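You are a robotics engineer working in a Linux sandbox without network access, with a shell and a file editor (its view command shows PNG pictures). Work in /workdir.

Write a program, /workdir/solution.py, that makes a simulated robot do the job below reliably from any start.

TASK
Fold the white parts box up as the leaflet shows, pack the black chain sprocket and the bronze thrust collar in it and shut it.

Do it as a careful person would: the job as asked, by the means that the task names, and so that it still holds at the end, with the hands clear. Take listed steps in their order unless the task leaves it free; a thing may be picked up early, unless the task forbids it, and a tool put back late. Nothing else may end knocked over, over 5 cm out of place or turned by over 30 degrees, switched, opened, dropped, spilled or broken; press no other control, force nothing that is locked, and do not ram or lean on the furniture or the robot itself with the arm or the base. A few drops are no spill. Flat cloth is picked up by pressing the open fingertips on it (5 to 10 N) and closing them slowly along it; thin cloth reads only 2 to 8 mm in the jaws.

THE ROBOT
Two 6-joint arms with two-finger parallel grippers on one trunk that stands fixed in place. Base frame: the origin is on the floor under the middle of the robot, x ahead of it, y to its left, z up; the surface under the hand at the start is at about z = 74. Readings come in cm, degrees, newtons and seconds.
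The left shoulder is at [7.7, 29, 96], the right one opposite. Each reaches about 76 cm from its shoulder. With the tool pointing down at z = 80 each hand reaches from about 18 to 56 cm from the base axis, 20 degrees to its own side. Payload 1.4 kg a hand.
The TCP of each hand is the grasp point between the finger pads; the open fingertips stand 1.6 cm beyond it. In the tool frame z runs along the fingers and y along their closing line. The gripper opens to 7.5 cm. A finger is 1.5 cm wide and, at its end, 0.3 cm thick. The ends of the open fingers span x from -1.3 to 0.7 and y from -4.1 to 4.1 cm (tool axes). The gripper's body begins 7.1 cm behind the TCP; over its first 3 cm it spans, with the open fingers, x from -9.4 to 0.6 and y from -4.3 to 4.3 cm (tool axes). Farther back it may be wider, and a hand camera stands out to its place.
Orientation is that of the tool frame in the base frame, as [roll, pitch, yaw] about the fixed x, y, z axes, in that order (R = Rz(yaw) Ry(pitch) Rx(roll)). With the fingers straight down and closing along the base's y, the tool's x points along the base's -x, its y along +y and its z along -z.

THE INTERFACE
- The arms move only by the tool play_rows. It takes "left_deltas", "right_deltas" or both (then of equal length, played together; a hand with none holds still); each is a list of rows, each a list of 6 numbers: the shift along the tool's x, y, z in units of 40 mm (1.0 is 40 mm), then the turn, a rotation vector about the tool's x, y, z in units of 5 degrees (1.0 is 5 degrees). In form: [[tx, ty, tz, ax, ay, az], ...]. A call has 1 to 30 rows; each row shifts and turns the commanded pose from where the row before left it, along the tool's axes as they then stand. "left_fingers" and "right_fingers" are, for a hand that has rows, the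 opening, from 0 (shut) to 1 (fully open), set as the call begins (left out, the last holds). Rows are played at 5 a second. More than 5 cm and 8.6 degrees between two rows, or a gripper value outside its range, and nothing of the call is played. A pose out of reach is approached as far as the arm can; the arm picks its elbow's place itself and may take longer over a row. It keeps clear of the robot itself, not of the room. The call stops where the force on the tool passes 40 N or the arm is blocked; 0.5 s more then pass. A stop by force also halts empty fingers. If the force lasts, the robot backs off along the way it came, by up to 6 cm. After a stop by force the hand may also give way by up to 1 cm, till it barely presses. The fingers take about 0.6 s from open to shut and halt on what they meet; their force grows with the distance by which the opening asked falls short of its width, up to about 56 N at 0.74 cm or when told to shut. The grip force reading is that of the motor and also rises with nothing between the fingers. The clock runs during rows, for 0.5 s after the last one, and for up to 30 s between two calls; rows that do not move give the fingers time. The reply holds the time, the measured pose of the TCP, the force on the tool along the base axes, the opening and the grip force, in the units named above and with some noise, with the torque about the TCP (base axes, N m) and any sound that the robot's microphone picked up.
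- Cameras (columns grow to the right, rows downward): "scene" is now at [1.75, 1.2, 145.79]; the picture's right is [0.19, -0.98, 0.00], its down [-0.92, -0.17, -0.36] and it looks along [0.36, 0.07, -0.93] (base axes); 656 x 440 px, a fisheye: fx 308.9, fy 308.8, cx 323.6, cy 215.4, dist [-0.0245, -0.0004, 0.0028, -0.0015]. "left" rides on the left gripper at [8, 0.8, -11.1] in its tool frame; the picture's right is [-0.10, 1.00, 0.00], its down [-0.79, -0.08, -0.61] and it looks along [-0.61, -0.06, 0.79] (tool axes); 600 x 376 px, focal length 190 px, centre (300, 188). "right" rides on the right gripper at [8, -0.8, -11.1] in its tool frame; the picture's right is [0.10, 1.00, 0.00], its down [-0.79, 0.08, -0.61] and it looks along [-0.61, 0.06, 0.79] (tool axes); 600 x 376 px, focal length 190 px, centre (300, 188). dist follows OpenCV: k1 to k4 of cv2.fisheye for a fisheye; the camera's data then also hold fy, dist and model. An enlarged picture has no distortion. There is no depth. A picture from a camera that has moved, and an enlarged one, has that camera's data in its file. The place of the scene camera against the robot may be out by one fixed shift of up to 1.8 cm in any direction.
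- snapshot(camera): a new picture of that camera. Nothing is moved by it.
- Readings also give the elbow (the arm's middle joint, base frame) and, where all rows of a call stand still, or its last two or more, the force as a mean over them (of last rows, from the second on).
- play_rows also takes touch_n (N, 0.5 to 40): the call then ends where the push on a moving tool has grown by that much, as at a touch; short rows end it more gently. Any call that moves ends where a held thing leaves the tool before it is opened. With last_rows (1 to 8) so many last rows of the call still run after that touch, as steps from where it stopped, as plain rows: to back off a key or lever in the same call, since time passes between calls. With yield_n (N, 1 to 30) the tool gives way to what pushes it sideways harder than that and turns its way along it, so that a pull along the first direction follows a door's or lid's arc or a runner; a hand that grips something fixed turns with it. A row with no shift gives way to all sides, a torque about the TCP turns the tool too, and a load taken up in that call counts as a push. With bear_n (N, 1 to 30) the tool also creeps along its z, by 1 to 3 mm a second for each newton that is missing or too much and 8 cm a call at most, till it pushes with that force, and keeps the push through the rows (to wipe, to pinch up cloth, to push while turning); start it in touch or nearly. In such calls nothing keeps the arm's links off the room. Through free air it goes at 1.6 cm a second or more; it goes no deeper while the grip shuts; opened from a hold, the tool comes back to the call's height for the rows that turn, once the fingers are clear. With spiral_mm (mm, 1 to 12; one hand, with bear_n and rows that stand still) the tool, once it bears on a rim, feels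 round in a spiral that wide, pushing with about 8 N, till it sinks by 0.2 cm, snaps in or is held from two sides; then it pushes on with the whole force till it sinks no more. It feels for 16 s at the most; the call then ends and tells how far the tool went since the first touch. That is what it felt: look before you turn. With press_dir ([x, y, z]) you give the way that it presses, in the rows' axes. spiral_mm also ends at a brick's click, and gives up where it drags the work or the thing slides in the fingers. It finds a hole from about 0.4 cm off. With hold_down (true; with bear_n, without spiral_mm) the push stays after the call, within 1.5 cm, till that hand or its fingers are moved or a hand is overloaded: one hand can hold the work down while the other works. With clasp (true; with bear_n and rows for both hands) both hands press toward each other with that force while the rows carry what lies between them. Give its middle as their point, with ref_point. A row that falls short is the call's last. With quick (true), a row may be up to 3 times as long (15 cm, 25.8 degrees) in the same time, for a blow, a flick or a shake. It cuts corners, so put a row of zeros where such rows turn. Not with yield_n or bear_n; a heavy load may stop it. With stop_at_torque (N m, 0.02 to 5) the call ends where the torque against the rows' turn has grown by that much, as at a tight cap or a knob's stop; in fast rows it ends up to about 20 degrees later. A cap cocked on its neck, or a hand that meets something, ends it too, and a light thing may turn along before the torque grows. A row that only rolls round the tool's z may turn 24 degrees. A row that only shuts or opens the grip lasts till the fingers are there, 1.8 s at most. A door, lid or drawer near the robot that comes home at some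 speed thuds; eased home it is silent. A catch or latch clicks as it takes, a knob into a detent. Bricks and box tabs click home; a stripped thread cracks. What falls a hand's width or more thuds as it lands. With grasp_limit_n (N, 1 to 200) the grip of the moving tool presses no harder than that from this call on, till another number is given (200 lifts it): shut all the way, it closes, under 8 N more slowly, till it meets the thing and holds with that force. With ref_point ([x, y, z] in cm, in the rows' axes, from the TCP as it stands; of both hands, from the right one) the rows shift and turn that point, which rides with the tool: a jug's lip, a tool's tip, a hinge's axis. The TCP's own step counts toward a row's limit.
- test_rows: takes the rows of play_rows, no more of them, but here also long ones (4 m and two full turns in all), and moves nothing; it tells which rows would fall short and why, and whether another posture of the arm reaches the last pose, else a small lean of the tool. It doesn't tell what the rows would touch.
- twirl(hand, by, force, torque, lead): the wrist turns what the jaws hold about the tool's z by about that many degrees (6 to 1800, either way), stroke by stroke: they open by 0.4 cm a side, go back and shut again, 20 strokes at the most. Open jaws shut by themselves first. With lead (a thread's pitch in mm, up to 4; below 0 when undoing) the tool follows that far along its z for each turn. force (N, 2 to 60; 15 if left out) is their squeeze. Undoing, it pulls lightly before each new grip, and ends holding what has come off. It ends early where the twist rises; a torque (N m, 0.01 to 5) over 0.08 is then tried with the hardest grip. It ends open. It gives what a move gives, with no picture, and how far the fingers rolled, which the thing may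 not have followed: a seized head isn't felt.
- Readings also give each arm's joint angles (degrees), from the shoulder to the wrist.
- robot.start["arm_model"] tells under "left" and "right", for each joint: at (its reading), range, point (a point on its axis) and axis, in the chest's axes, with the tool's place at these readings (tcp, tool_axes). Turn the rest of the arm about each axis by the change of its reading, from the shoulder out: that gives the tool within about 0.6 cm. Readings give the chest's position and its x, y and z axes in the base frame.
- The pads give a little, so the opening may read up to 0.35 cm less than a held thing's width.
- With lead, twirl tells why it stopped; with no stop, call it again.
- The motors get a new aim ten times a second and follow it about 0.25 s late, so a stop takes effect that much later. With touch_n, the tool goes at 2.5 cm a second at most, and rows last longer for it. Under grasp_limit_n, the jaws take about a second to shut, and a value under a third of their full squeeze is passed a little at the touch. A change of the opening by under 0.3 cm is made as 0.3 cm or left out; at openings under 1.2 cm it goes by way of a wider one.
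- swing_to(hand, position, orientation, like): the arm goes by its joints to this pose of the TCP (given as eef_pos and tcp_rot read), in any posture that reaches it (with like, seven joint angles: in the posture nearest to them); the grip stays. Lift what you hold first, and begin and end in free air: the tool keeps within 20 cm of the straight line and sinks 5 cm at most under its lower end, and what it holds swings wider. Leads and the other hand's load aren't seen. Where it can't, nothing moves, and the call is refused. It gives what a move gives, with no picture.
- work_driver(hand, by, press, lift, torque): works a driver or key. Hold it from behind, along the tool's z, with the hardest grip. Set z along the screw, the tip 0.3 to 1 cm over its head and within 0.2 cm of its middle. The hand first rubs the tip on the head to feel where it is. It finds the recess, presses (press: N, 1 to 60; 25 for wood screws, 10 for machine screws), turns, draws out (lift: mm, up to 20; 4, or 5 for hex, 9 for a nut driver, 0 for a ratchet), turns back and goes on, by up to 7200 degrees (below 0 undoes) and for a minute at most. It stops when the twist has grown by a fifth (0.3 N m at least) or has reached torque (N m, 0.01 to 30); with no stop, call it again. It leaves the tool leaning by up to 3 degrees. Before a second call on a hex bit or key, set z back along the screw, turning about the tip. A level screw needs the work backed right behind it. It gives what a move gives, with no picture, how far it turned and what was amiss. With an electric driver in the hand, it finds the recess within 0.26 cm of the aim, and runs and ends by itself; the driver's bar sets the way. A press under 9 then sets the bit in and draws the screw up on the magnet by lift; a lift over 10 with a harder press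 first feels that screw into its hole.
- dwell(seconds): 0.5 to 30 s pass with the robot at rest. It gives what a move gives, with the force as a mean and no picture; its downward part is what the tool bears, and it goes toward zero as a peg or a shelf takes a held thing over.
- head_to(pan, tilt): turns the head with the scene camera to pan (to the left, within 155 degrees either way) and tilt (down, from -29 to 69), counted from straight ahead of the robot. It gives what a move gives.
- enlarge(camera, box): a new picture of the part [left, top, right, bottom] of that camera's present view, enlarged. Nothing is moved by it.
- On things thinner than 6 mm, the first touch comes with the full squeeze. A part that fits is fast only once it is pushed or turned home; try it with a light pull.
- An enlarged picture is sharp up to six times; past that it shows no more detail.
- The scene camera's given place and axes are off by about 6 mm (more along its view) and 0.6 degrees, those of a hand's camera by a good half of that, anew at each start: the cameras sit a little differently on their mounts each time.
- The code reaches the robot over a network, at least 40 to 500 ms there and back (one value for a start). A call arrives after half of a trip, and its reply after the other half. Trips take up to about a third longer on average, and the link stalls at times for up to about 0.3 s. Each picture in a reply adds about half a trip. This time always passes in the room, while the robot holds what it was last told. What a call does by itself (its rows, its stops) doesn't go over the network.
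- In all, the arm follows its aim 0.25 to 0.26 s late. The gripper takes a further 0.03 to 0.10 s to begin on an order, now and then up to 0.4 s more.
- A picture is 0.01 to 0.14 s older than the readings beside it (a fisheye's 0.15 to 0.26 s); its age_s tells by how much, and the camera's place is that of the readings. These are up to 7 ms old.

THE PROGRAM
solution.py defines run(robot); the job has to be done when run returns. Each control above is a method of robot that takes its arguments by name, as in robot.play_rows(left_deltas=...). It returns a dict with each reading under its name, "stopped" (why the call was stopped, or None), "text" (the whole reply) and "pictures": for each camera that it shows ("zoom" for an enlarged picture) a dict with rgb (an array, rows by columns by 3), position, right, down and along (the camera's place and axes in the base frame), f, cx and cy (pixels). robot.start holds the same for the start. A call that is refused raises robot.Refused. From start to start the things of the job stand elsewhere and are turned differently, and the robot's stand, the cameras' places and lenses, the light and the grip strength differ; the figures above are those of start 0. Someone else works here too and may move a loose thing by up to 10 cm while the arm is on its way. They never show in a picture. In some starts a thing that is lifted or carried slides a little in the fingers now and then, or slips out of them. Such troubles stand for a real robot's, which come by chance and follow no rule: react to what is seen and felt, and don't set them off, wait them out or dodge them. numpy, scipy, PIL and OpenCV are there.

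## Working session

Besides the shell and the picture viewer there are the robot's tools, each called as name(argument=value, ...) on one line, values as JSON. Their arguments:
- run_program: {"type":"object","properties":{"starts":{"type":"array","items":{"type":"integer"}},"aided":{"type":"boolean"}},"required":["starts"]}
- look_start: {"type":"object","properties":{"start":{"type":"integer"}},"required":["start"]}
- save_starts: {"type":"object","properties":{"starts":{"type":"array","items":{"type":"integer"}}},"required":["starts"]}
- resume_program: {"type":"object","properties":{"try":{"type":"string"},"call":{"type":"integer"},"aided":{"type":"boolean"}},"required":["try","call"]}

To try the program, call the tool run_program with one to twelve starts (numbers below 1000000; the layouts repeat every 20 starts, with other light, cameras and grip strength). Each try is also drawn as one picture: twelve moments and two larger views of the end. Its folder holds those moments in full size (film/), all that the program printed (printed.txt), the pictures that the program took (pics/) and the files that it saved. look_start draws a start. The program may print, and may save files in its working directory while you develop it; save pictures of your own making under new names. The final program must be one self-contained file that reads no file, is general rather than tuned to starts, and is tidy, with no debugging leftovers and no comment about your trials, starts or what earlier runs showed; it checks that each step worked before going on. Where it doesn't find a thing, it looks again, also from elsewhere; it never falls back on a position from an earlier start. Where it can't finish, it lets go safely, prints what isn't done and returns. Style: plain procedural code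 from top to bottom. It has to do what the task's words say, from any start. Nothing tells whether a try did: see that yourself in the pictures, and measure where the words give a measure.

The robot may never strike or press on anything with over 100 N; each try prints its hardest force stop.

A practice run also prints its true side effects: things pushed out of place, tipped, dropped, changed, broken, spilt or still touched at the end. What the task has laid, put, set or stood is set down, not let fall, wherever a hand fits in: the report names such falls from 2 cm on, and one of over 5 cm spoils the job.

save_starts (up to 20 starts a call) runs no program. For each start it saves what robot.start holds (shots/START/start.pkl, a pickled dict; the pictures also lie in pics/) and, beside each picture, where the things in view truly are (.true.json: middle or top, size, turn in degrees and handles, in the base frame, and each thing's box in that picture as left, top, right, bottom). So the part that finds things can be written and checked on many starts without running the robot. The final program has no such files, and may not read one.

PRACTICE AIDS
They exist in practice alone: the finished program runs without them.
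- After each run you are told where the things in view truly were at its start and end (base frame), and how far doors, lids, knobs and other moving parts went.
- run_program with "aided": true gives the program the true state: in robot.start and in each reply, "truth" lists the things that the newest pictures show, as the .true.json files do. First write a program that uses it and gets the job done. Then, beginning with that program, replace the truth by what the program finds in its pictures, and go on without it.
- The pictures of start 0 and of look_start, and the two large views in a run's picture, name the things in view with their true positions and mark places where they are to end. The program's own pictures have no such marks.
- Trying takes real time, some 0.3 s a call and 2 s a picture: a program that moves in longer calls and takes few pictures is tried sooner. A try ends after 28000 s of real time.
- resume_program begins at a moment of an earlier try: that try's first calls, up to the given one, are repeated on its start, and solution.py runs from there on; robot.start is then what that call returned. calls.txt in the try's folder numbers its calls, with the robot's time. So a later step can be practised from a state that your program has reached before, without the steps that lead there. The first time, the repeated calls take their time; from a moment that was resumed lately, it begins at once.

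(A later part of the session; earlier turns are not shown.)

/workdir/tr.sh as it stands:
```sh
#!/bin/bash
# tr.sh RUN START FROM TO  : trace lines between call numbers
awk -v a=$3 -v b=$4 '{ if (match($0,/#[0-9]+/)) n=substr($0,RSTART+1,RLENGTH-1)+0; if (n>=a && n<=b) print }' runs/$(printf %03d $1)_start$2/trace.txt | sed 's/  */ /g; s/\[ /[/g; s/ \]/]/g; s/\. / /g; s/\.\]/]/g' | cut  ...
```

```bash
cd /workdir && export OMP_NUM_THREADS=1; ./tr.sh 76 33 314 322 220; ./tr.sh 76 33 266 275 220 | cut -c60-220; ./tr.sh 76 33 330 420 120 | grep -v "park\|travel" | head -70
```

```text
#314 hold_sides:6 l [-0 5.6 5.4] d [-0.6 0.3 -0.2] F [-0 3 18] op 5.05 g 0 front=51 top=36 inner=69 s-=89 e--=86 e-+=74 s+=79 e+-=86 e++=81 B[36.7, 3.5, 74.1],0,0
#315 raise_front:5 r [-4.4 -14 9.8] d [0 0 0] F [-0 1 1] op 5.97 g 0 front=51 top=36 inner=69 s-=89 e--=86 e-+=75 s+=79 e+-=86 e++=81 B[36.7, 3.5, 74.1],0,0
#316 raise_front:6 r [-4.4 -10 4.8] d [-0.1 -0.1 0.2] F [-3 -3 2] op 5.97 g 0 front=53 top=37 inner=70 s-=89 e--=86 e-+=75 s+=79 e+-=86 e++=81 B[36.7, 3.4, 74.1],0,0
#317 raise_front:8 r [-5.6 -8.2 4.3] d [0.7 0.2 0.4] F [2 -2 2] op 5.99 g 0 front=67 top=37 inner=69 s-=89 e--=88 e-+=75 s+=79 e+-=103 e++=81 B[36.7, 3.4, 74.1],0,0
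#318 roll_front:9 r [-5.6 -6.6 3.4] d [0.6 0 1.5] F [-3 -5 9] op 5.70 g 1 front=84 top=33 inner=66 s-=89 e--=89 e-+=75 s+=80 e+-=125 e++=81 B[36.7, 3.4, 74.1],0,0
#319 roll_front:9 r [-5.6 -6.8 3] d [0.7 0.5 2.1] F [-2 -5 12] op 5.22 g 1 front=85 top=32 inner=66 s-=89 e--=89 e-+=74 s+=80 e+-=127 e++=80 B[36.7, 3.4, 74.1],0,0
#320 roll_front:9 r [-5.6 -7 2.9] d [0.6 1 2.5] F [-1 -5 13] op 4.69 g 4 front=86 top=27 inner=72 s-=89 e--=89 e-+=74 s+=81 e+-=129 e++=80 B[36.7, 3.4, 74.1],0,0
#321 roll_front:9 r [-5.6 -7 2.8] d [0.7 1 2.9] F [-2 -5 16] op 3.88 g 14 front=90 inner=96 s-=89 e--=90 e-+=74 s+=81 e+-=130 e++=79 B[36.7, 3.4, 74.1],0,0
#322 snap_tabs:4 r [-5.6 -7.3 2.6] d [0.6 1.4 3.4] F [-1 -5 14] op 3.84 g 13 front=89 top=6 inner=91 s-=89 e--=90 e-+=74 s+=81 e+-=130 e++=79 B[36.7, 3.4, 74.1],0,0
 6] op 0.00 g 43 inner=21 s-=87 e--=85 e-+=89 s+=82 e+-=86 e++=89 B[35.9, 0.4, 74.1],-5,0
 -1] op 0.00 g 42 front=65 top=7 inner=33 back=2 s-=88 e--=87 e-+=92 s+=82 e+-=86 e++=91 B[35.8, 0.4, 74.4],-5,2
0 -0 3] op 2.49 g 0 front=69 top=6 inner=30 s-=88 e--=88 e-+=92 s+=82 e+-=86 e++=91 B[35.8, 0.4, 74.4],-5,2
 [-0 -1 2] op 5.00 g 0 front=70 top=5 inner=30 s-=88 e--=88 e-+=92 s+=82 e+-=86 e++=91 B[35.8, 0.4, 74.3],-5,1
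-5 3] op 4.98 g 0 front=90 top=9 inner=35 s-=88 e--=90 e-+=92 s+=82 e+-=91 e++=91 B[35.8, 0.4, 74.2],-5,0
3 -6 5] op 5.57 g 0 front=91 top=28 inner=45 s-=88 e--=93 e-+=93 s+=82 e+-=93 e++=91 B[35.8, 0.5, 74.1],-5,0
 6] op 5.99 g 1 front=91 top=47 inner=48 s-=88 e--=93 e-+=93 s+=82 e+-=96 e++=91 B[35.8, 0.5, 74.1],-5,0
2 5] op 5.72 g 1 front=90 top=39 inner=73 s-=88 e--=90 e-+=93 s+=83 e+-=93 e++=91 B[35.8, 0.5, 74.1],-5,0
7] op 5.22 g 1 front=90 top=37 inner=85 s-=88 e--=90 e-+=93 s+=83 e+-=93 e++=91 B[35.8, 0.5, 74.1],-5,0
7] op 4.65 g 1 front=89 top=37 inner=94 s-=89 e--=90 e-+=93 s+=84 e+-=91 e++=91 B[35.8, 0.5, 74.1],-5,0
tool; the commanded pose is now the measured one
#330 let_go:10 r [-5.8 -6.2 6.3] d [0.1 0 -0.2] F [-1 -2 5] op 5.78 g 0 front=77 top=26 inner=81 s-=88 e--=88 e-+=69 s+=
#331 let_go:11 r [-5 -6.3 7.8] d [0.1 -0.1 -0.9] F [-7 -3 1] op 5.78 g 0 front=70 top=25 inner=71 s-=88 e--=88 e-+=72 s+
#332 rise:5 r [-5 -6.3 9] d [0.1 -0.2 -1.6] F [-2 -1 -2] op 5.78 g 0 front=52 top=23 inner=70 s-=88 e--=86 e-+=71 s+=76 
#335 let_go:10 l [-0 5.6 5.4] d [-0.6 -0.5 0.8] F [-2 3 8] op 7.45 g 0 front=51 top=23 inner=69 s-=77 e--=85 e-+=77 s+=6
#336 let_go:11 l [-0 7.2 7.4] d [-0.1 -0.6 0.3] F [1 -2 -3] op 7.49 g 0 front=51 inner=69 s-=76 e--=85 e-+=76 s+=64 e+-=
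#337 rise:5 l [-0 7.2 9] d [-0.1 -0.6 0.3] F [-0 -1 -2] op 7.49 g 0 front=51 inner=69 s-=76 e--=85 e-+=76 s+=64 e+-=86 e
== 698 #339 let_go front=51 top=23 inner=69 s-=76 e--=85 e-+=76 e++=80 B[36.6, 2.9, 74.2],-2,0
 look 40 #341 s ok=True 194/0.80 dpose [-0.4 -0.5] 1.4 {'top': -23.1, 'inner': 57.5, 'e-+': 9.8, 'e++': 6.2} 22.9s front
 look 41 #345 r ok=True 181/0.81 dpose [-1.1 -0.5] -0.2 {'top': -23.1, 'inner': 42.3, 'e-+': 9.6, 's+': 11.6, 'e++': 6.1
 look 42 #348 l ok=False 0/0.00 dpose [-1.1 -0.5] -0.2 {'top': -23.1, 'inner': 42.3, 'e-+': 9.6, 's+': 11.6, 'e++': 6.1}
PRINT #348 the box isn't seen; trying again
== 743 #352 let_go front=51 top=23 inner=69 s-=76 e--=85 e-+=76 e++=80 B[36.6, 2.9, 74.2],-2,0
 look 43 #354 s ok=True 198/0.80 dpose [-0.5 -0.5] 1.0 {'top': -23.1, 'inner': 42.2, 'e-+': 9.6, 'e++': 6.0} 0.3s front=
 look 44 #358 r ok=True 180/0.81 dpose [-1.2 -0.5] -0.2 {'top': -23.1, 'inner': 42.0, 'e-+': 9.4, 's+': 9.9, 'e++': 6.0}
 look 45 #361 l ok=False 0/0.00 dpose [-1.2 -0.5] -0.2 {'top': -23.1, 'inner': 42.0, 'e-+': 9.4, 's+': 9.9, 'e++': 6.0} 
PRINT #361 the box isn't seen; trying again
== 764 #365 let_go front=51 top=23 inner=69 s-=76 e--=85 e-+=76 e++=80 B[36.6, 2.9, 74.2],-2,0
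 look 46 #367 s ok=True 202/0.81 dpose [-0.7 -0.5] 0.5 {'top': -23.1, 'inner': 40.8, 'e-+': 9.4, 'e++': 5.8} 0.1s front=
 look 47 #371 r ok=True 179/0.83 dpose [-0.9 -0.5] 0.1 {'top': -23.1, 'inner': 39.0, 'e-+': 8.8, 's+': 4.8, 'e++': 5.4} 
 look 48 #374 l ok=False 0/0.00 dpose [-0.9 -0.5] 0.1 {'top': -23.1, 'inner': 39.0, 'e-+': 8.8, 's+': 4.8, 'e++': 5.4} 0
PRINT #374 the box isn't seen; trying again
== 785 #378 let_go front=51 top=23 inner=69 s-=76 e--=85 e-+=76 e++=80 B[36.6, 2.9, 74.2],-2,0
 look 49 #380 s ok=True 210/0.83 dpose [-1 -0.5] -0.1 {'top': -23.1, 'inner': 38.3, 'e-+': 8.7, 'e++': 5.0} 0.1s front=5
 look 50 #384 r ok=True 193/0.91 dpose [-1.1 -0.5] -0.3 {'top': -23.1, 'inner': 37.5, 'e-+': 8.1, 'e++': 4.5} 0.1s front
 look 51 #387 l ok=True 127/0.62 dpose [-1.1 -0.5] -0.3 {'top': -23.1, 'inner': 35.6, 'e-+': 8.1, 'e++': 4.7} 0.2s front
#388 touch_down:2 l [-0 5.6 7.3] d [-0.1 0.1 -0.1] F [0 1 2] op 7.49 g 0 front=51 top=23 inner=69 s-=76 e--=85 e-+=76 s+
#389 touch_down:3 l [-0 5.6 6.3] d [-0.4 0.1 -0.2] F [2 1 9] op 7.45 g 0 front=51 top=23 inner=69 s-=78 e--=85 e-+=77 s+
#390 hold_sides:6 l [-0 5.6 6] d [-0.4 0.2 -0.4] F [1 1 14] op 6.67 g 0 front=51 top=23 inner=69 s-=83 e--=85 e-+=76 s+=
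#391 hold_sides:6 l [-0 5.6 5.7] d [-0.5 0.4 -0.6] F [0 1 15] op 5.76 g 0 front=51 top=23 inner=69 s-=89 e--=87 e-+=73 s
#392 hold_sides:6 l [-0 5.6 5.4] d [-0.6 0.5 -0.6] F [0 2 15] op 5.15 g 0 front=51 top=23 inner=69 s-=92 e--=89 e-+=73 s
#393 raise_front:5 r [-4.2 -14.1 9.7] d [0 -0.1 0] F [-1 1 2] op 5.97 g 0 front=51 top=23 inner=69 s-=92 e--=89 e-+=73 s
#394 raise_front:6 r [-4.2 -10.1 4.7] d [-0.1 -0.1 0.4] F [-4 -4 3] op 5.97 g 0 front=64 top=25 inner=72 s-=92 e--=89 e-
#395 raise_front:8 r [-5.6 -8.1 4.2] d [0.9 0.1 0.8] F [4 -2 5] op 5.99 g 0 front=79 top=25 inner=70 s-=92 e--=89 e-+=74
#396 roll_front:9 r [-5.6 -6.6 3.4] d [0.9 -0.3 1.7] F [-2 -8 12] op 5.68 g 1 front=90 top=25 inner=64 s-=92 e--=90 e-+=
#397 roll_front:9 r [-5.6 -6.8 3] d [1 0.1 2.5] F [-1 -6 14] op 5.21 g 1 front=90 top=27 inner=63 s-=92 e--=90 e-+=74 s+
#398 roll_front:9 r [-5.6 -7 2.9] d [1 0.5 2.9] F [-1 -7 15] op 4.62 g 1 front=90 top=27 inner=63 s-=92 e--=90 e-+=74 s+
#399 roll_front:9 r [-5.6 -7 2.8] d [1 0.9 3.2] F [0 -4 17] op 3.72 g 6 front=90 top=26 inner=63 s-=92 e--=90 e-+=74 s+=
#400 snap_tabs:4 r [-5.6 -7.3 2.6] d [0.9 1.4 3.7] F [-0 -4 17] op 3.34 g 11 front=90 top=23 inner=67 s-=92 e--=90 e-+=7
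#401 snap_tabs:7 r [4.8 -7.3 6] d [0.7 0.4 3.2] F [5 -2 30] op 3.02 g 16 front=90 top=23 inner=67 s-=92 e--=90 e-+=74 s+
#402 snap_tabs:7 r [4.8 -7.3 6] d [0.7 0.2 3.2] F [7 -3 29] op 2.79 g 16 front=90 top=24 inner=67 s-=92 e--=90 e-+=73 s+
#403 snap_tabs:7 r [4.8 -7.3 6] d [0.7 -0 2.6] F [10 -3 34] op 2.75 g 17 front=90 top=24 inner=67 s-=92 e--=90 e-+=73 s+
#404 snap_tabs:7 r [4.8 -7.3 6] d [0.6 -0.1 2.5] F [11 -2 31] op 2.58 g 16 front=91 top=25 inner=68 s-=92 e--=90 e-+=73 
#405 snap_tabs:7 r [4.8 -7.3 6] d [0.1 -0.8 2.1] F [10 -0 32] op 0.00 g 42 front=90 top=66 inner=27 s-=92 e--=90 e-+=73 
#406 snap_tabs:7 r [4.8 -7.3 6] d [-0.2 -1 1.9] F [12 -1 32] op 1.48 g 0 front=81 top=81 inner=19 s-=92 e--=90 e-+=72 s+
#407 snap_tabs:7 r [4.8 -7.3 6] d [-0.4 -1.3 1.7] F [14 0 34] op 0.00 g 39 front=82 top=82 inner=16 s-=92 e--=90 e-+=72 
#408 snap_tabs:7 r [4.8 -7.3 6] d [-1.2 -1.8 1.3] F [11 -2 35] op 1.48 g 0 front=82 top=82 inner=16 s-=92 e--=90 e-+=71 
#409 snap_tabs:7 r [4.8 -7.3 6] d [-1.3 -1.5 1.2] F [13 -0 33] op 0.00 g 34 front=80 top=83 inner=16 s-=92 e--=90 e-+=71
#410 snap_tabs:7 r [4.8 -7.3 6] d [-1.4 -2 1.2] F [12 -1 32] op 1.48 g 0 front=80 top=83 inner=16 s-=92 e--=90 e-+=71 s+
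#411 snap_tabs:7 r [4.8 -7.3 6] d [-1.4 -1.7 1] F [12 -1 35] op 0.00 g 25 front=78 top=84 inner=15 s-=92 e--=90 e-+=71 s
#412 snap_tabs:7 r [4.8 -7.3 6] d [-2.2 -2.3 0.7] F [11 -2 33] op 1.48 g 0 front=78 top=84 inner=15 s-=92 e--=90 e-+=71 
#413 snap_tabs:7 r [4.8 -7.3 6] d [-2.4 -2.3 0.3] F [10 -3 33] op 0.00 g 30 front=71 top=96 inner=10 s-=92 e--=90 e-+=71
#414 snap_tabs:7 r [4.8 -7.3 6] d [-2.5 -2.8 0.4] F [10 -3 34] op 1.46 g 0 front=71 top=91 inner=17 s-=92 e--=90 e-+=71 
#415 snap_tabs:10 r [4.8 -7.3 6] d [-2.2 -2.2 1.8] F [2 -3 15] op 1.46 g 0 front=71 top=89 inner=20 s-=92 e--=90 e-+=71 
#416 roll_front:11 r [-5.6 -7.3 2.3] d [-2.7 -2.4 3.8] F [4 -4 14] op 2.91 g 0 front=71 top=88 inner=22 s-=92 e--=90 e-+
#417 roll_front:13 r [-5.6 -7 2.8] d [-2.7 -2.3 3.2] F [5 -2 8] op 3.57 g 0 front=77 top=81 inner=31 s-=92 e--=90 e-+=71
#418 roll_front:13 r [-5.6 -7 2.9] d [-1.6 -0.2 1.7] F [3 2 3] op 4.58 g 0 front=80 top=61 inner=62 s-=92 e--=90 e-+=71 
#419 roll_front:13 r [-5.6 -6.8 3] d [-0.8 0.5 0.7] F [3 2 0] op 5.21 g 0 front=80 top=59 inner=65 s-=92 e--=90 e-+=71 s
#420 roll_front:13 r [-5.6 -6.6 3.4] d [-0.5 0.1 -0] F [4 2 -2] op 5.81 g 1 front=80 top=60 inner=63 s-=92 e--=90 e-+=71
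```

```bash
cd /workdir && export OMP_NUM_THREADS=1; grep -h "^room" runs/07[3-6]_start*/trace.txt | cut -c1-200; ./tr.sh 76 20 18 50 200; ./tr.sh 76 29 18 75 200
```

```text
room 19.5 -39.0 [59.5  31.75 74.  ] 22.256172 [-0.02 -1.    0.  ] [array([36.91, -6.02]), array([ 27.37, -11.71])] [[36.8, -6.4], [27.3, -12.2]]
room 19.0 -35.0 [61.   22.75 74.  ] 22.550243 [ 0.17 -0.99  0.  ] [array([37.94, -9.12]), array([50.57, -7.77])] [[38.2, -8.7], [50.9, -7.2]]
room 20.0 -44.5 [59.25 22.5  74.  ] 22.538074 [-0.06 -1.    0.  ] [array([ 60.92, -13.88]), array([ 49.34, -15.3 ])] [[60.6, -13.6], [48.9, -15.0]]
room 23.0 -39.0 [65.75 25.75 74.  ] 22.325476 [ 0.09 -1.    0.  ] [array([ 39.21, -20.51]), array([59.93, -8.28])] [[40.5, -20.7], [61.5, -8.5]]
room 24.0 -40.0 [67.25 23.5  74.  ] 22.683628 [ 0.13 -0.99  0.  ] [array([ 60.62, -10.67]), array([ 40.86, -17.98])] [[61.0, -10.1], [41.4, -17.6]]
room 19.0 -35.0 [60.5  34.75 74.  ] 22.756023 [-0.02 -1.    0.  ] [array([40.39,  1.1 ]), array([30.1 , -0.82])] [[41.0, 1.5], [30.7, -0.3]]
room 19.0 -39.5 [65.25 19.5  74.  ] 21.768978 [-0.16 -0.99  0.  ] [array([ 37.63, -17.51]), array([ 49.56, -17.74])] [[38.4, -17.7], [50.3, -17.9]]
room 20.0 -39.0 [52.75 28.5  74.  ] 22.756023 [ 0.16 -0.99  0.  ] [array([55.54, -3.02]), array([ 24.64, -19.74])] [[55.1, -3.4], [24.6, -20.1]]
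room 18.0 -34.5 [62.5 39.  74. ] 22.5 [-0.22 -0.98  0.  ] [array([59.74, -4.59]), array([48.25, -4.3 ])] [[61.4, -4.3], [49.8, -3.9]]
room 24.5 -39.5 [67.75 23.   74.  ] 22.446577 [-0.21 -0.98  0.  ] [array([ 46.69, -24.38]), array([ 60.3 , -11.85])] [[46.7, -24.2], [60.4, -11.3]]
room 19.5 -40.0 [61.25 13.75 74.  ] 22.263884 [ 0.04 -1.    0.  ] [array([48.35, -5.83]), array([ 44.98, -15.38])] [[48.2, -5.5], [44.9, -15.3]]
room 20.0 -38.5 [58.75 21.   74.  ] 22.683628 [ 0.13 -0.99  0.  ] [array([ 30.  , -11.15]), array([47.67, -8.92])] [[29.7, -11.8], [47.4, -9.5]]
#18 calibrate:6 r [-8.1 -18.3 10] d [0 0.1 -0.1] F [4 4 0] op 7.49 g 0 B[39.0, 14.9, 74.1],6,0
 look 6 #19 r ok=True 68/0.89 dpose [0.9 0.1] 0.6 {} 0.2s B[39.0, 14.9, 74.1],6,0
#20 calibrate:6 r [-11.3 -11.8 10] d [0.1 -0.1 -0.3] F [4 3 -1] op 7.49 g 0 B[39.0, 14.9, 74.1],6,0
 look 7 #21 r ok=True 187/0.80 dpose [0.9 0.1] 0.7 {} 0.2s B[39.0, 14.9, 74.1],6,0
#22 calibrate:6 r [-12.9 -16.6 8] d [0 -0 0.2] F [-4 -4 1] op 7.49 g 0 B[39.0, 14.9, 74.1],6,0
 look 8 #23 r ok=True 94/1.00 dpose [0.9 0.1] 0.5 {} 0.1s B[39.0, 14.9, 74.1],6,0
#24 park:3 r [-18.3 -52.9 23.5] d [-0.1 -0.1 0.1] F [4 -1 1] op 7.49 g 0 B[39.0, 14.9, 74.1],6,0
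room 23.0 -39.0 [65.75 25.75 74] 22.325476 [0.09 -1 0] [array([39.21, -20.51]), array([59.93, -8.28])] [[40.5, -20.7], [61.5, -8.5]]
mount [-0.27 -0.06 0.44] [-0.14 0.01 0.03] [0.54 -1.26 -0.33 -1.42 1.78 0.35]
mount [-0.2 0.13 0.52] [0.03 -0.12 -0.02] [-0.32 -1.48 0.28 -1.86 0.6 3.05]
#25 travel:9 r [-4.7 -35.2 9] d [0.2 0.3 0] F [-5 -1 -0] op 7.49 g 0 B[39.0, 14.9, 74.1],6,0
#27 take:10 r [-2.6 -35.9 6] d [0.2 -0.1 0.2] F [-5 -1 1] op 7.49 g 0 tip [41.6 -21.2 80.1] est [[41.3, -21.1], [59.9, -8.3]] bla[40.5, -20.7, 74.8]t0 bro[61.5, -8.5, 74.8]t0
#29 take:10 r [-2.7 -36.1 2.5] d [0.1 -0 0] F [-0 0 2] op 7.49 g 0 tip [41.4 -21.3 76.4] est [[41.3, -21.2], [59.9, -8.3]] bla[40.5, -20.7, 74.8]t0 bro[61.5, -8.5, 74.8]t0
#30 steer:2 r [-2.7 -36.1 0.9] d [0.2 -0 0.1] F [1 1 2] op 7.49 g 0 tip [41.5 -21.2 75] est [[41.3, -21.2], [59.9, -8.3]] bla[40.5, -20.7, 74.8]t0 bro[61.5, -8.5, 74.8]t0
#31 take:12 r [-2.7 -36.1 0.9] d [0.2 0 0.1] F [1 0 4] op 2.73 g 16 tip [41.5 -21.2 74.9] est [[41.3, -21.2], [59.9, -8.3]] bla[40.7, -20.8, 74.8]t0 bro[61.5, -8.5, 74.8]t0
#32 take:16 r [-2.7 -36.1 0.9] d [0.2 0 0] F [-0 -0 1] op 3.63 g 0 tip [41.5 -21.2 74.9] est [[41.3, -21.2], [59.9, -8.3]] bla[40.7, -20.8, 74.8]t0 bro[61.5, -8.5, 74.8]t0
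#33 take:17 r [-2.7 -36.1 0.4] d [0 -0 0.1] F [1 0 8] op 3.63 g 0 tip [41.3 -21.3 74.4] est [[41.3, -21.2], [59.9, -8.3]] bla[40.7, -20.8, 74.8]t0 bro[61.5, -8.5, 74.8]t0
#34 take:18 r [-2.7 -36.1 0.4] d [0.1 -0.1 0.1] F [-1 1 8] op 2.69 g 50 tip [41.4 -21.2 74.4] est [[41.3, -21.2], [59.9, -8.3]] bla[40.7, -20.8, 74.8]t0 bro[61.5, -8.5, 74.8]t0
#35 convey:4 r [-2.7 -36.1 1.9] d [-0.1 -0.1 -0.4] F [1 0 -3] op 2.69 g 50 tip [41.3 -21.3 75.7] est [[41.3, -21.2], [59.9, -8.3]] bla[40.7, -20.8, 75.9]t0 bro[61.5, -8.5, 74.8]t0
#36 convey:4 r [-2.7 -36.1 2.7] d [-0.2 -0.2 -0.4] F [1 1 -4] op 2.69 g 50 tip [41.2 -21.3 76.4] est [[41.3, -21.2], [59.9, -8.3]] bla[40.6, -20.8, 76.7]t0 bro[61.5, -8.5, 74.8]t0
#37 convey:4 r [-6.3 -47.6 2.7] d [-0.1 0.1 -0.4] F [4 -1 -3] op 2.69 g 50 tip [38.9 -33 76.4] est [[41.3, -21.2], [59.9, -8.3]] bla[38.4, -32.5, 76.7]t1 bro[61.5, -8.5, 74.8]t0
#38 convey:4 r [-6.3 -47.6 2] d [0.2 0.1 0] F [-0 0 1] op 2.69 g 50 tip [39.2 -33 75.9] est [[41.3, -21.2], [59.9, -8.3]] bla[38.7, -32.5, 76.3]t0 bro[61.5, -8.5, 74.8]t0
#39 steer:2 r [-6.3 -47.6 1.6] d [-0 0.1 -0.1] F [-1 1 1] op 2.69 g 50 tip [38.9 -33 75.5] est [[41.3, -21.2], [59.9, -8.3]] bla[38.4, -32.5, 75.8]t0 bro[61.5, -8.5, 74.8]t0
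#40 convey:4 r [-6.3 -47.6 0.5] d [0 0.1 0] F [1 2 7] op 2.69 g 50 tip [39 -33 74.4] est [[41.3, -21.2], [59.9, -8.3]] bla[38.5, -32.5, 74.8]t0 bro[61.5, -8.5, 74.8]t0
#41 set_down:5 r [-6.3 -47.6 0.5] d [-0.1 0.1 0] F [2 1 8] op 3.90 g 0 tip [38.9 -32.9 74.4] est [[41.3, -21.2], [59.9, -8.3]] bla[38.6, -32.8, 74.8]t0 bro[61.5, -8.5, 74.8]t0
#42 set_down:7 r [-6.3 -47.6 9] d [-0.1 0.1 0] F [-1 -1 -3] op 3.90 g 0 tip [39 -32.9 83.1] est [[41.3, -21.2], [59.9, -8.3]] bla[38.6, -32.8, 74.8]t0 bro[61.5, -8.5, 74.8]t0
PRINT #42 a part is out of reach; trying again
#44 park:3 r [-18.2 -53.5 23.5] d [-0.1 0.1 -0] F [1 1 -2] op 3.90 g 0 B[39.0, 14.9, 74.1],6,0
== 72 #45 let_go B[39.0, 14.9, 74.1],6,0
 look 9 #47 s ok=True 303/0.94 dpose [0.9 0] 0.5 {} 0.1s B[39.0, 14.9, 74.1],6,0
PRINT #49 a part is out of reach; trying again
#18 calibrate:6 r [-8 -20.6 10] d [-0.2 -0.1 -0.4] F [5 1 -0] op 7.50 g 0 B[32.4, 17.6, 74.1],30,0
 look 6 #19 r ok=True 88/0.96 dpose [-2 0.1] 0.3 {} 0.1s B[32.4, 17.6, 74.1],30,0
#20 calibrate:6 r [-8.3 -13.4 10] d [-0 -0.2 -0.4] F [6 1 -0] op 7.50 g 0 B[32.4, 17.6, 74.1],30,0
 look 7 #21 r ok=True 125/0.81 dpose [-2 0.1] 0.3 {} 0.1s B[32.4, 17.6, 74.1],30,0
#22 calibrate:6 r [-11.7 -17.2 8] d [0.1 0 0.2] F [-7 -2 0] op 7.50 g 0 B[32.4, 17.6, 74.1],30,0
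 look 8 #23 r ok=True 62/0.86 dpose [-2 -0] 0.3 {} 0.1s B[32.4, 17.6, 74.1],30,0
#24 park:3 r [-32.9 -45.7 23.7] d [-0 -0.1 0.2] F [3 -2 1] op 7.50 g 0 B[32.4, 17.6, 74.1],30,0
room 18.0 -34.5 [62.5 39 74] 22.5 [-0.22 -0.98 0] [array([59.74, -4.59]), array([48.25, -4.3])] [[61.4, -4.3], [49.8, -3.9]]
mount [-0.42 0.01 0.72] [-0 0.08 -0.12] [0.07 -1.4 1.05 3.48 0.67 0.6]
mount [-0.23 -0.36 0.27] [-0.28 0.21 -0.76] [-0.73 -0.62 0.04 4.8 -1.15 0.56]
#25 travel:9 r [14.1 -33.9 9] d [0.5 0.4 0.1] F [-10 1 -2] op 7.50 g 0 B[32.4, 17.6, 74.1],30,0
#27 take:10 r [13.8 -33.5 6] d [-0.6 -0.1 -2.1] F [9 -1 0] op 7.50 g 0 tip [58.7 -4.6 78] est [[59.3, -4.4], [48.2, -4.3]] bla[61.4, -4.3, 74.8]t0 bro[49.8, -3.9, 74.8]t0
#29 take:10 r [13.6 -33.6 2.5] d [-0.5 -0.1 -1.1] F [4 -0 0] op 7.50 g 0 tip [58.8 -5.1 75.4] est [[59.1, -4.5], [48.2, -4.3]] bla[61.4, -4.3, 74.8]t0 bro[49.8, -3.9, 74.8]t0
#30 steer:2 r [13.6 -33.6 0.9] d [0.1 -0.2 0.2] F [2 1 1] op 7.50 g 0 tip [59.3 -4.8 75] est [[59.1, -4.5], [48.2, -4.3]] bla[61.4, -4.3, 74.8]t0 bro[49.8, -3.9, 74.8]t0
#31 take:12 r [13.6 -33.6 0.9] d [0.2 -0.2 0.3] F [1 1 4] op 0.00 g 25 tip [59.4 -4.8 75.1] est [[59.1, -4.5], [48.2, -4.3]] bla[62.4, -4.1, 74.8]t0 bro[49.8, -3.9, 74.8]t0
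#32 take:16 r [13.6 -33.6 0.9] d [0.2 -0.2 0.3] F [1 1 1] op 3.60 g 0 tip [59.4 -4.8 75.1] est [[59.1, -4.5], [48.2, -4.3]] bla[62.4, -4.1, 74.8]t0 bro[49.8, -3.9, 74.8]t0
#33 take:17 r [13.6 -33.6 0.4] d [-0.3 -0.2 -0.3] F [2 1 4] op 3.60 g 0 tip [58.8 -5 74] est [[59.1, -4.5], [48.2, -4.3]] bla[62.4, -4.1, 74.8]t0 bro[49.8, -3.9, 74.8]t0
#34 take:18 r [13.6 -33.6 0.4] d [-0.3 -0.2 -0.2] F [-1 1 6] op 0.00 g 38 tip [58.9 -5 74] est [[59.1, -4.5], [48.2, -4.3]] bla[63.0, -4.0, 74.8]t0 bro[49.8, -3.9, 74.8]t0
#35 convey:4 r [13.6 -33.6 1.9] d [-0.4 -0.2 -0.7] F [-1 -0 -3] op 0.00 g 38 tip [59 -5 75.4] est [[59.1, -4.5], [48.2, -4.3]] bla[63.0, -4.0, 74.8]t0 bro[49.8, -3.9, 74.8]t0
PRINT #35 the part isn't in the fingers; trying again
#37 let_go:10 r [13.5 -33.6 1.9] d [-0.3 -0.3 -0.6] F [0 -0 -2] op 2.50 g 0 B[32.4, 17.6, 74.1],30,0
#38 let_go:11 r [11.5 -33.4 5.4] d [-0.7 -0.2 -0.8] F [9 -0 -1] op 2.50 g 0 B[32.4, 17.6, 74.1],30,0
#39 rise:5 r [11.5 -33.4 9] d [0.4 -0.3 -0.4] F [1 0 -1] op 2.50 g 0 B[32.4, 17.6, 74.1],30,0
#40 park:3 r [-31.5 -43.5 23.8] d [-0 -0 -0.1] F [-1 3 -3] op 2.50 g 0 B[32.4, 17.6, 74.1],30,0
== 72 #41 let_go B[32.4, 17.6, 74.1],30,0
 look 9 #43 s ok=True 207/0.95 dpose [-2 0] 0.3 {} 0.1s B[32.4, 17.6, 74.1],30,0
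#46 travel:9 r [3.6 -27.4 9] d [0.8 0.6 -0] F [-7 -1 -1] op 7.46 g 0 B[32.4, 17.6, 74.1],30,0
#48 take:10 r [4.2 -27.7 6] d [0.1 -0.2 0.4] F [-0 0 1] op 7.46 g 0 tip [48.3 -4.4 80.3] est [[60.5, -4.1], [48.0, -4.1]] bla[63.0, -4.0, 74.8]t0 bro[49.8, -3.9, 74.8]t0
#50 take:10 r [4.4 -27.8 2.5] d [0.2 0 0.4] F [0 1 3] op 7.46 g 0 tip [48.5 -4.3 76.8] est [[60.5, -4.1], [48.3, -4.1]] bla[63.0, -4.0, 74.8]t0 bro[49.8, -3.9, 74.8]t0
#51 steer:2 r [4.4 -27.8 1] d [0.2 0 0.4] F [1 0 2] op 7.46 g 0 tip [48.6 -4.3 75.3] est [[60.5, -4.1], [48.3, -4.1]] bla[63.0, -4.0, 74.8]t0 bro[49.8, -3.9, 74.8]t0
#52 steer:6 r [4.3 -27.9 0.7] d [0 -0 0.2] F [3 2 0] op 7.46 g 0 tip [48.4 -4.4 75] est [[60.5, -4.1], [48.3, -4.1]] bla[63.0, -4.0, 74.8]t0 bro[49.8, -3.9, 74.8]t0
#53 take:12 r [4.3 -27.9 0.7] d [-0 -0.1 -0.1] F [5 2 -0] op 3.13 g 14 tip [48.4 -4.5 74.7] est [[60.5, -4.1], [48.3, -4.1]] bla[63.0, -4.0, 74.8]t0 bro[50.1, -3.9, 74.8]t0
#54 take:16 r [4.3 -27.9 0.7] d [-0.1 -0.1 -0.1] F [1 1 -1] op 3.83 g 0 tip [48.4 -4.5 74.7] est [[60.5, -4.1], [48.3, -4.1]] bla[63.0, -4.0, 74.8]t0 bro[50.1, -3.9, 74.8]t0
#55 take:17 r [4.3 -27.9 0.2] d [-0.2 -0.1 -0.2] F [-2 -0 5] op 3.83 g 0 tip [48.1 -4.6 73.9] est [[60.5, -4.1], [48.3, -4.1]] bla[63.0, -4.0, 74.8]t0 bro[50.1, -3.9, 74.8]t0
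#56 take:18 r [4.3 -27.9 0.2] d [-0.1 -0.1 -0.2] F [4 1 6] op 3.09 g 51 tip [48.2 -4.6 73.9] est [[60.5, -4.1], [48.3, -4.1]] bla[63.0, -4.0, 74.8]t0 bro[50.0, -3.9, 74.8]t0
#57 convey:4 r [4.3 -27.9 1.7] d [-0.2 -0.2 -0.3] F [-2 -0 -3] op 3.09 g 51 tip [48.3 -4.6 75.5] est [[60.5, -4.1], [48.3, -4.1]] bla[63.0, -4.0, 74.8]t0 bro[50.1, -3.9, 76.0]t0
#58 convey:4 r [4.4 -27.8 2.7] d [-0.2 -0.2 -0.4] F [-3 0 -3] op 3.09 g 52 tip [48.4 -4.5 76.4] est [[60.5, -4.1], [48.3, -4.1]] bla[63.0, -4.0, 74.8]t0 bro[50.2, -3.9, 76.9]t0
#59 convey:4 r [-20.2 -41.6 2.7] d [-0.3 -0.2 -0.3] F [4 -1 -3] op 3.09 g 50 tip [33.8 -28.9 76.5] est [[60.5, -4.1], [48.3, -4.1]] bla[63.0, -4.0, 74.8]t0 bro[36.0, -28.1, 76.4]t1
#60 convey:4 r [-20.2 -41.6 2] d [-0.2 -0.2 -0.1] F [-0 1 2] op 3.09 g 51 tip [33.9 -28.9 75.9] est [[60.5, -4.1], [48.3, -4.1]] bla[63.0, -4.0, 74.8]t0 bro[36.2, -28.1, 76.0]t1
#61 steer:2 r [-20.2 -41.6 1.6] d [-0.1 -0.3 0] F [-0 -1 1] op 3.09 g 51 tip [34 -28.9 75.6] est [[60.5, -4.1], [48.3, -4.1]] bla[63.0, -4.0, 74.8]t0 bro[36.3, -28.1, 75.7]t0
#62 convey:4 r [-20.2 -41.6 0.5] d [-0.6 -0.1 0.1] F [-1 2 10] op 3.09 g 51 tip [33.5 -28.9 74.6] est [[60.5, -4.1], [48.3, -4.1]] bla[63.0, -4.0, 74.8]t0 bro[35.8, -28.1, 74.8]t1
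#63 set_down:5 r [-20.2 -41.6 0.5] d [-0.7 -0.1 0.2] F [-1 4 9] op 4.27 g 0 tip [33.3 -29 74.6] est [[60.5, -4.1], [48.3, -4.1]] bla[63.0, -4.0, 74.8]t0 bro[36.0, -28.3, 74.8]t0
#64 set_down:7 r [-20.2 -41.6 9] d [-0 -0.3 -0] F [0 -0 -2] op 4.30 g 0 tip [34.2 -28.9 83.1] est [[60.5, -4.1], [48.3, -4.1]] bla[63.0, -4.0, 74.8]t0 bro[36.0, -28.3, 74.8]t0
#65 travel:9 r [15 -34 9] d [-0.2 -0.3 0.3] F [-11 -0 -1] op 7.50 g 0 B[32.4, 17.6, 74.1],30,0
PRINT #66 a part isn't where it was; trying again
#68 park:3 r [-31.6 -43.6 23.8] d [0.1 0 -0.1] F [1 0 1] op 7.50 g 0 B[32.4, 17.6, 74.1],30,0
== 116 #69 let_go B[32.4, 17.6, 74.1],30,0
 look 10 #71 s ok=True 203/0.93 dpose [-2 0] 0.3 {} 0.1s B[32.4, 17.6, 74.1],30,0
#74 travel:9 r [15 -34 9] d [-0.5 0.3 -0.4] F [-8 1 -0] op 7.50 g 0 B[32.4, 17.6, 74.1],30,0
#75 take:10 r [15 -34 9] d [-0.5 0.3 -0.4] F [-8 1 -0] op 7.50 g 0 STOP tip [59.8 -4.1 82.5] est [[61.7, -3.7], [33.5, -27.7]] bla[63.0, -4.0, 74.8]t0 bro[36.0, -28.3, 74.8]t0
PRINT #75 a pose is out of the right arm's reach; trying again
```

```bash
cd /workdir && export OMP_NUM_THREADS=1; ./tr.sh 76 28 24 62 190 | grep -v "^room\|^mount" | cut -c1-190; echo ...; ./tr.sh 76 28 457 500 220 | sed 's/front=.*flap=[0-9]*//' | cut -c1-200; tail -3 runs/076_start28/printed.txt; ls runs/076_start28/pics | tail -5
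```

```text
#24 park:3 r [-16.8 -39.9 23.6] d [-0.3 -0.1 0.2] F [3 -2 1] op 7.50 g 0 B[30.0, 4.0, 74.1],19,0
#25 travel:9 r [-12.1 -21.2 9] d [-0.1 0.2 -0.1] F [0 -0 2] op 7.50 g 0 B[30.0, 4.0, 74.1],19,0
#27 take:10 r [-13 -21.3 6] d [-0.1 0.2 -0.1] F [0 -2 2] op 7.50 g 0 tip [23.5 -19.9 79.9] est [[55.5, -3.0], [23.8, -20.1]] bla[55.1, -3.4, 74.8]t0 bro[24.6, -20.1, 74.8]t0
#29 take:10 r [-13.1 -21.3 2.5] d [-0.3 0.3 -0.1] F [1 -0 2] op 7.50 g 0 tip [23.4 -20 76.4] est [[55.5, -3.0], [23.8, -20.2]] bla[55.1, -3.4, 74.8]t0 bro[24.6, -20.1, 74.8]t0
#30 steer:2 r [-13.1 -21.3 1] d [-0.2 0.3 -0.1] F [-1 -1 2] op 7.50 g 0 tip [23.5 -20 74.8] est [[55.5, -3.0], [23.8, -20.2]] bla[55.1, -3.4, 74.8]t0 bro[24.6, -20.1, 74.8]t0
#31 steer:6 r [-12.9 -21.4 1] d [-0.3 0.2 -0] F [-4 -0 1] op 7.50 g 0 tip [23.7 -20.3 74.9] est [[55.5, -3.0], [23.8, -20.2]] bla[55.1, -3.4, 74.8]t0 bro[24.6, -20.1, 74.8]t0
#32 take:12 r [-12.9 -21.4 1] d [-0.2 0.2 0] F [-4 0 0] op 3.12 g 16 tip [23.8 -20.2 75] est [[55.5, -3.0], [23.8, -20.2]] bla[55.1, -3.4, 74.8]t0 bro[24.6, -20.1, 74.8]t0
#33 take:16 r [-12.9 -21.4 1] d [-0.1 0.2 0] F [-3 -0 1] op 3.82 g 0 tip [23.8 -20.2 75] est [[55.5, -3.0], [23.8, -20.2]] bla[55.1, -3.4, 74.8]t0 bro[24.6, -20.1, 74.8]t0
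#34 take:17 r [-12.9 -21.4 0.5] d [0 0.2 0.2] F [1 2 11] op 3.81 g 0 tip [23.9 -20.1 74.6] est [[55.5, -3.0], [23.8, -20.2]] bla[55.1, -3.4, 74.8]t0 bro[24.6, -20.1, 74.8]t0
 >> stopped in row 1 (right hand): the force on the tool passed its limit at 40 N (the readings are from after the stop); the commanded pose is now the measured one
#35 take:18 r [-12.9 -21.3 0.7] d [0 0 0] F [0 1 4] op 3.12 g 12 STOP tip [24 -20.1 74.7] est [[55.5, -3.0], [23.8, -20.2]] bla[55.1, -3.4, 74.8]t0 bro[24.7, -20.1, 74.8]t0
PRINT #35 the right hand stopped short: stopped in row 1 (right hand): the force on the tool passed its limit at 40 N (the readings are from after the stop); the commanded pose is now the me
#37 let_go:10 r [-12.9 -21.3 0.7] d [-0.2 0 -0.1] F [-0 1 2] op 5.63 g 0 B[30.0, 4.0, 74.1],19,0
#38 let_go:11 r [-12.9 -21.3 4.7] d [0 -0.1 -0] F [-1 1 -3] op 5.63 g 0 B[30.0, 4.0, 74.1],19,0
#39 rise:5 r [-12.9 -21.3 9] d [0.5 0 -0] F [-0 0 -2] op 5.63 g 0 B[30.0, 4.0, 74.1],19,0
#40 park:3 r [-16.8 -40.3 23.6] d [-0.3 -0.2 -0] F [1 -0 -2] op 5.63 g 0 B[30.0, 4.0, 74.1],19,0
== 83 #41 let_go B[30.0, 4.0, 74.1],19,0
 look 9 #43 s ok=True 184/0.91 dpose [-0.9 0.2] 0.3 {} 0.1s B[30.0, 4.0, 74.1],19,0
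#46 travel:9 r [-13.3 -20.3 9] d [0 0.2 -0] F [0 -0 2] op 7.50 g 0 B[30.0, 4.0, 74.1],19,0
#48 take:10 r [-12.9 -21 6] d [0 -0 -0.1] F [-1 0 2] op 7.50 g 0 tip [23.9 -20 79.9] est [[53.9, -3.2], [23.9, -19.9]] bla[55.1, -3.4, 74.8]t0 bro[24.7, -20.1, 74.8]t0
#50 take:10 r [-12.7 -20.9 2.5] d [0 -0.1 -0.1] F [0 1 2] op 7.50 g 0 tip [24.1 -19.8 76.4] est [[53.9, -3.2], [24.1, -19.7]] bla[55.1, -3.4, 74.8]t0 bro[24.7, -20.1, 74.8]t0
#51 steer:2 r [-12.7 -20.9 1] d [-0 0 -0.1] F [1 -0 2] op 7.50 g 0 tip [24 -19.8 74.8] est [[53.9, -3.2], [24.1, -19.7]] bla[55.1, -3.4, 74.8]t0 bro[24.7, -20.1, 74.8]t0
#52 take:12 r [-12.7 -20.9 1] d [-0.2 -0.1 -0.2] F [1 1 5] op 3.12 g 15 tip [24 -19.9 74.8] est [[53.9, -3.2], [24.1, -19.7]] bla[55.1, -3.4, 74.8]t0 bro[24.7, -20.1, 74.8]t0
#53 take:16 r [-12.7 -20.9 1] d [-0.2 -0.1 -0.1] F [-0 1 1] op 3.82 g 0 tip [23.9 -19.9 74.8] est [[53.9, -3.2], [24.1, -19.7]] bla[55.1, -3.4, 74.8]t0 bro[24.7, -20.1, 74.8]t0
#54 take:17 r [-12.7 -20.9 0.5] d [-0.1 -0.1 0.3] F [-1 0 10] op 3.82 g 0 tip [24 -19.9 74.7] est [[53.9, -3.2], [24.1, -19.7]] bla[55.1, -3.4, 74.8]t0 bro[24.7, -20.1, 74.8]t0
#55 take:18 r [-12.7 -20.9 0.5] d [-0.1 -0.1 0.3] F [-2 1 12] op 3.08 g 49 tip [24 -19.9 74.7] est [[53.9, -3.2], [24.1, -19.7]] bla[55.1, -3.4, 74.8]t0 bro[24.7, -20.1, 74.8]t0
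#56 convey:4 r [-12.7 -20.9 2] d [0.1 -0.1 -0.1] F [-0 0 -4] op 3.08 g 49 tip [24.3 -19.7 75.9] est [[53.9, -3.2], [24.1, -19.7]] bla[55.1, -3.4, 74.8]t0 bro[25.1, -19.9, 75.8]t1
#57 convey:4 r [-12.7 -20.9 2.7] d [0.1 -0.1 -0.2] F [0 -0 -4] op 3.08 g 50 tip [24.3 -19.8 76.6] est [[53.9, -3.2], [24.1, -19.7]] bla[55.1, -3.4, 74.8]t0 bro[25.0, -19.9, 76.5]t0
#58 convey:4 r [-12.4 -35.1 2.7] d [0 -0.2 -0.1] F [-4 2 1] op 3.08 g 50 tip [29.1 -33.1 76.6] est [[53.9, -3.2], [24.1, -19.7]] bla[55.1, -3.4, 74.8]t0 bro[30.0, -33.1, 76.7]t1
#59 convey:4 r [-12.4 -35.1 2] d [0.2 -0.2 -0.1] F [-0 0 0] op 3.08 g 49 tip [29.2 -33.1 75.9] est [[53.9, -3.2], [24.1, -19.7]] bla[55.1, -3.4, 74.8]t0 bro[30.1, -33.1, 76.0]t2
#60 steer:2 r [-12.4 -35.1 1.6] d [0.1 -0.2 -0.1] F [0 1 2] op 3.08 g 50 tip [29.1 -33.1 75.4] est [[53.9, -3.2], [24.1, -19.7]] bla[55.1, -3.4, 74.8]t0 bro[30.1, -33.1, 75.6]t2
#61 convey:4 r [-12.4 -35.1 0.5] d [0.3 -0.2 0.2] F [1 -0 8] op 3.08 g 49 tip [29.3 -33.1 74.6] est [[53.9, -3.2], [24.1, -19.7]] bla[55.1, -3.4, 74.8]t0 bro[30.0, -33.0, 74.8]t1
#62 set_down:5 r [-12.4 -35.1 0.5] d [0.3 0 0.2] F [3 -1 8] op 4.27 g 0 tip [29.2 -32.9 74.6] est [[53.9, -3.2], [24.1, -19.7]] bla[55.1, -3.4, 74.8]t0 bro[30.0, -33.2, 74.8]t0
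...
 look 53 #457 l ok=True 258/0.90 dpose [-1.3 0.3] 0.2 {'top': -9.1, 'inner': 9.1} 0.8s top=88 inner=91 flap=56 s-=91 w-=88 e-+=85 s+=90 w+=94 e++=85 B[38.0, 5.8, 74.2],-3,0
== 1067 #457 CHECKPOINT 11 top=88 inner=91 flap=56 s-=91 w-=88 e-+=85 s+=90 w+=94 e++=85 B[38.0, 5.8, 74.2],-3,0
== 1067 #457 CHECKPOINT 12 top=88 inner=91 flap=56 s-=91 w-=88 e-+=85 s+=90 w+=94 e++=85 B[38.0, 5.8, 74.2],-3,0
#458 park:3 l [-12.6 31.1 23.6] d [-0.1 0.3 0.1] F [0 -0 -2] op 7.50 g 0  s-=91 w-=88 e--=90 e-+=85 w+=94 e++=85 B[38.0, 5.8, 74.2],-3,0
#459 travel:9 r [-0 -0 10] d [-0.4 0.3 0.4] F [-1 -2 1] op 7.47 g 0 front=90 top=88 inner=91 s-=91 w-=88 e--=90 e-+=85 s+=90 e+-=90 e++=85 B[38.0, 5.8, 74.2],-3,0
 look 54 #460 r ok=True 68/0.81 dpose [-1.3 0.2] 0.2 {'top': -9.1, 'inner': 9.1} 0.1s front=90 top=88 inner=91 s-=91 w-=88 e--=90 e-+=85 s+=90 e+-=90 e++=85 B[38.0, 5.8, 74.2],-3,0
#462 park:3 r [-8.3 -45.4 23.5] d [-0.2 -0.5 -0] F [4 -1 1] op 7.47 g 0 top=88 flap=56 s-=91 w-=88 e--=90 e-+=85 s+=90 w+=94 e++=85 B[38.0, 5.8, 74.2],-3,0
#469 travel:9 r [14.4 -31 9] d [0.4 0.2 0.1] F [-8 -1 0] op 7.47 g 0  w-=88 e-+=85 s+=90 w+=94 e++=85 B[38.0, 5.8, 74.2],-3,0
#471 take:10 r [14.6 -31 6] d [-0.1 0.1 0.2] F [-1 0 2] op 7.47 g 0 tip [49.7 -25.6 80.1] est [[49.8, -25.6]] bla[50.9, -25.9, 74.8]t0 bro[30.0, -33.2, 74.8]t0
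#473 take:10 r [14.6 -31.1 2.5] d [0.2 -0.1 0.3] F [1 1 2] op 7.47 g 0 tip [49.9 -25.9 76.7] est [[49.8, -25.7]] bla[50.9, -25.9, 74.8]t0 bro[30.0, -33.2, 74.8]t0
#474 steer:2 r [14.6 -31.1 1] d [0.2 -0.1 0.4] F [0 1 2] op 7.47 g 0 tip [49.9 -25.9 75.2] est [[49.8, -25.7]] bla[50.9, -25.9, 74.8]t0 bro[30.0, -33.2, 74.8]t0
#475 steer:6 r [14.5 -31 0.7] d [0.3 -0.2 0.5] F [0 0 2] op 7.47 g 0 tip [50 -25.5 75.1] est [[49.8, -25.7]] bla[50.9, -25.9, 74.8]t0 bro[30.0, -33.2, 74.8]t0
#476 take:12 r [14.5 -31 0.7] d [0.2 -0.1 0.3] F [-1 -1 5] op 2.72 g 16 tip [49.8 -25.5 74.9] est [[49.8, -25.7]] bla[50.9, -26.0, 74.8]t0 bro[30.0, -33.2, 74.8]t0
#477 take:16 r [14.5 -31 0.7] d [0.2 -0.3 0.4] F [2 -0 0] op 3.62 g 0 tip [49.9 -25.6 75] est [[49.8, -25.7]] bla[50.9, -26.0, 74.8]t0 bro[30.0, -33.2, 74.8]t0
#478 take:17 r [14.5 -31 0.2] d [0.1 -0.1 0.2] F [0 -1 7] op 3.62 g 0 tip [49.8 -25.5 74.3] est [[49.8, -25.7]] bla[50.9, -26.0, 74.8]t0 bro[30.0, -33.2, 74.8]t0
#479 take:18 r [14.5 -31 0.2] d [0.1 -0.1 0.2] F [-3 -1 6] op 2.69 g 46 tip [49.8 -25.5 74.3] est [[49.8, -25.7]] bla[50.9, -26.0, 74.8]t0 bro[30.0, -33.2, 74.8]t0
#480 convey:4 r [14.5 -31 1.7] d [-0.4 -0.2 -0.6] F [-1 -1 -3] op 2.69 g 46 tip [49.3 -25.5 75.3] est [[49.8, -25.7]] bla[50.5, -26.0, 75.5]t1 bro[30.0, -33.2, 74.8]t0
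#481 convey:4 r [14.6 -31.1 7.8] d [-0.4 -0.2 -0.7] F [-1 1 -4] op 2.69 g 46 tip [49.4 -25.9 81.2] est [[49.8, -25.7]] bla[50.6, -26.1, 81.4]t2 bro[30.0, -33.2, 74.8]t0
#482 convey:4 r [-2.9 -0.3 7.8] d [-0.7 0.2 0] F [-5 -8 -2] op 2.69 g 46 tip [33.1 6.1 81.8] est [[49.8, -25.7]] bla[34.3, 6.0, 81.7]t1 bro[30.0, -33.2, 74.8]t0
#483 convey:4 r [-2.9 -0.3 2.3] d [-0.5 0.6 -0] F [0 1 2] op 2.69 g 46 tip [33.2 6.4 76.2] est [[49.8, -25.7]] bla[34.5, 6.1, 76.2]t1 bro[30.0, -33.2, 74.8]t0
#484 steer:2 r [-2.9 -0.3 1.9] d [-0.5 0.6 0] F [-0 -0 1] op 2.69 g 46 tip [33.3 6.5 75.8] est [[49.8, -25.7]] bla[34.5, 6.2, 75.9]t1 bro[30.0, -33.2, 74.8]t0
#485 steer:6 r [-2.6 -0.7 1.9] d [0.1 0.1 -0.2] F [1 3 -1] op 2.69 g 46 tip [34.2 5.6 75.8] est [[49.8, -25.7]] bla[35.3, 5.4, 75.7]t1 bro[30.0, -33.2, 74.8]t0
#486 convey:4 r [-2.6 -0.7 0.8] d [0 0.2 0.3] F [-2 -1 7] op 2.69 g 46 tip [34.1 5.6 74.9] est [[49.8, -25.7]] bla[35.3, 5.3, 75.1]t0 bro[30.0, -33.2, 74.8]t0
#487 set_down:5 r [-2.6 -0.7 0.8] d [-0 0.1 0.3] F [-3 -3 5] op 3.88 g 0 tip [34 5.5 75] est [[49.8, -25.7]] bla[35.5, 5.3, 75.1]t0 bro[30.0, -33.2, 74.8]t0
#488 set_down:7 r [-2.6 -0.7 9.3] d [0 -0.4 -0.7] F [-1 0 -3] op 3.89 g 0 tip [34 5.2 82.7] est [[49.8, -25.7]] bla[35.5, 5.3, 75.1]t0 bro[30.0, -33.2, 74.8]t0
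#489 travel:9 r [-0 -0 10] d [-0 0.1 0.5] F [-7 -8 -1] op 7.49 g 0  s-=91 w-=88 e-+=85 s+=90 w+=94 e++=85 B[38.1, 5.8, 74.1],-3,0
 look 55 #490 r ok=True 75/0.93 dpose [-1.4 0.2] 0.3 {'front': -2.1, 'top': -9.0, 'inner': 9.1} 0.1s  s-=91 w-=88 e-+=85 s+=90 w+=94 e++=85 B[38.1, 5.8, 74.1],-3,0
#492 park:3 r [-8.4 -45.4 23.5] d [0.1 -0.3 0.1] F [4 -0 2] op 7.49 g 0  s-=91 w-=88 e-+=85 s+=90 w+=94 e++=85 B[38.1, 5.8, 74.1],-3,0
PRINT #498 a part isn't found; trying again
== 1150 #500 let_go  s-=91 w-=88 e-+=85 s+=90 w+=94 e++=85 B[38.1, 5.8, 74.1],-3,0
FAILED a part isn't found
1278 #572 end front=90 top=88 flap=56 s-=91 w-=88 e-+=85 s+=90 w+=94 e++=85 B[38.1, 5.8, 74.1],-3,0
real 1453
620_scene.png
622_scene.json
622_scene.png
626_scene.json
626_scene.png
```

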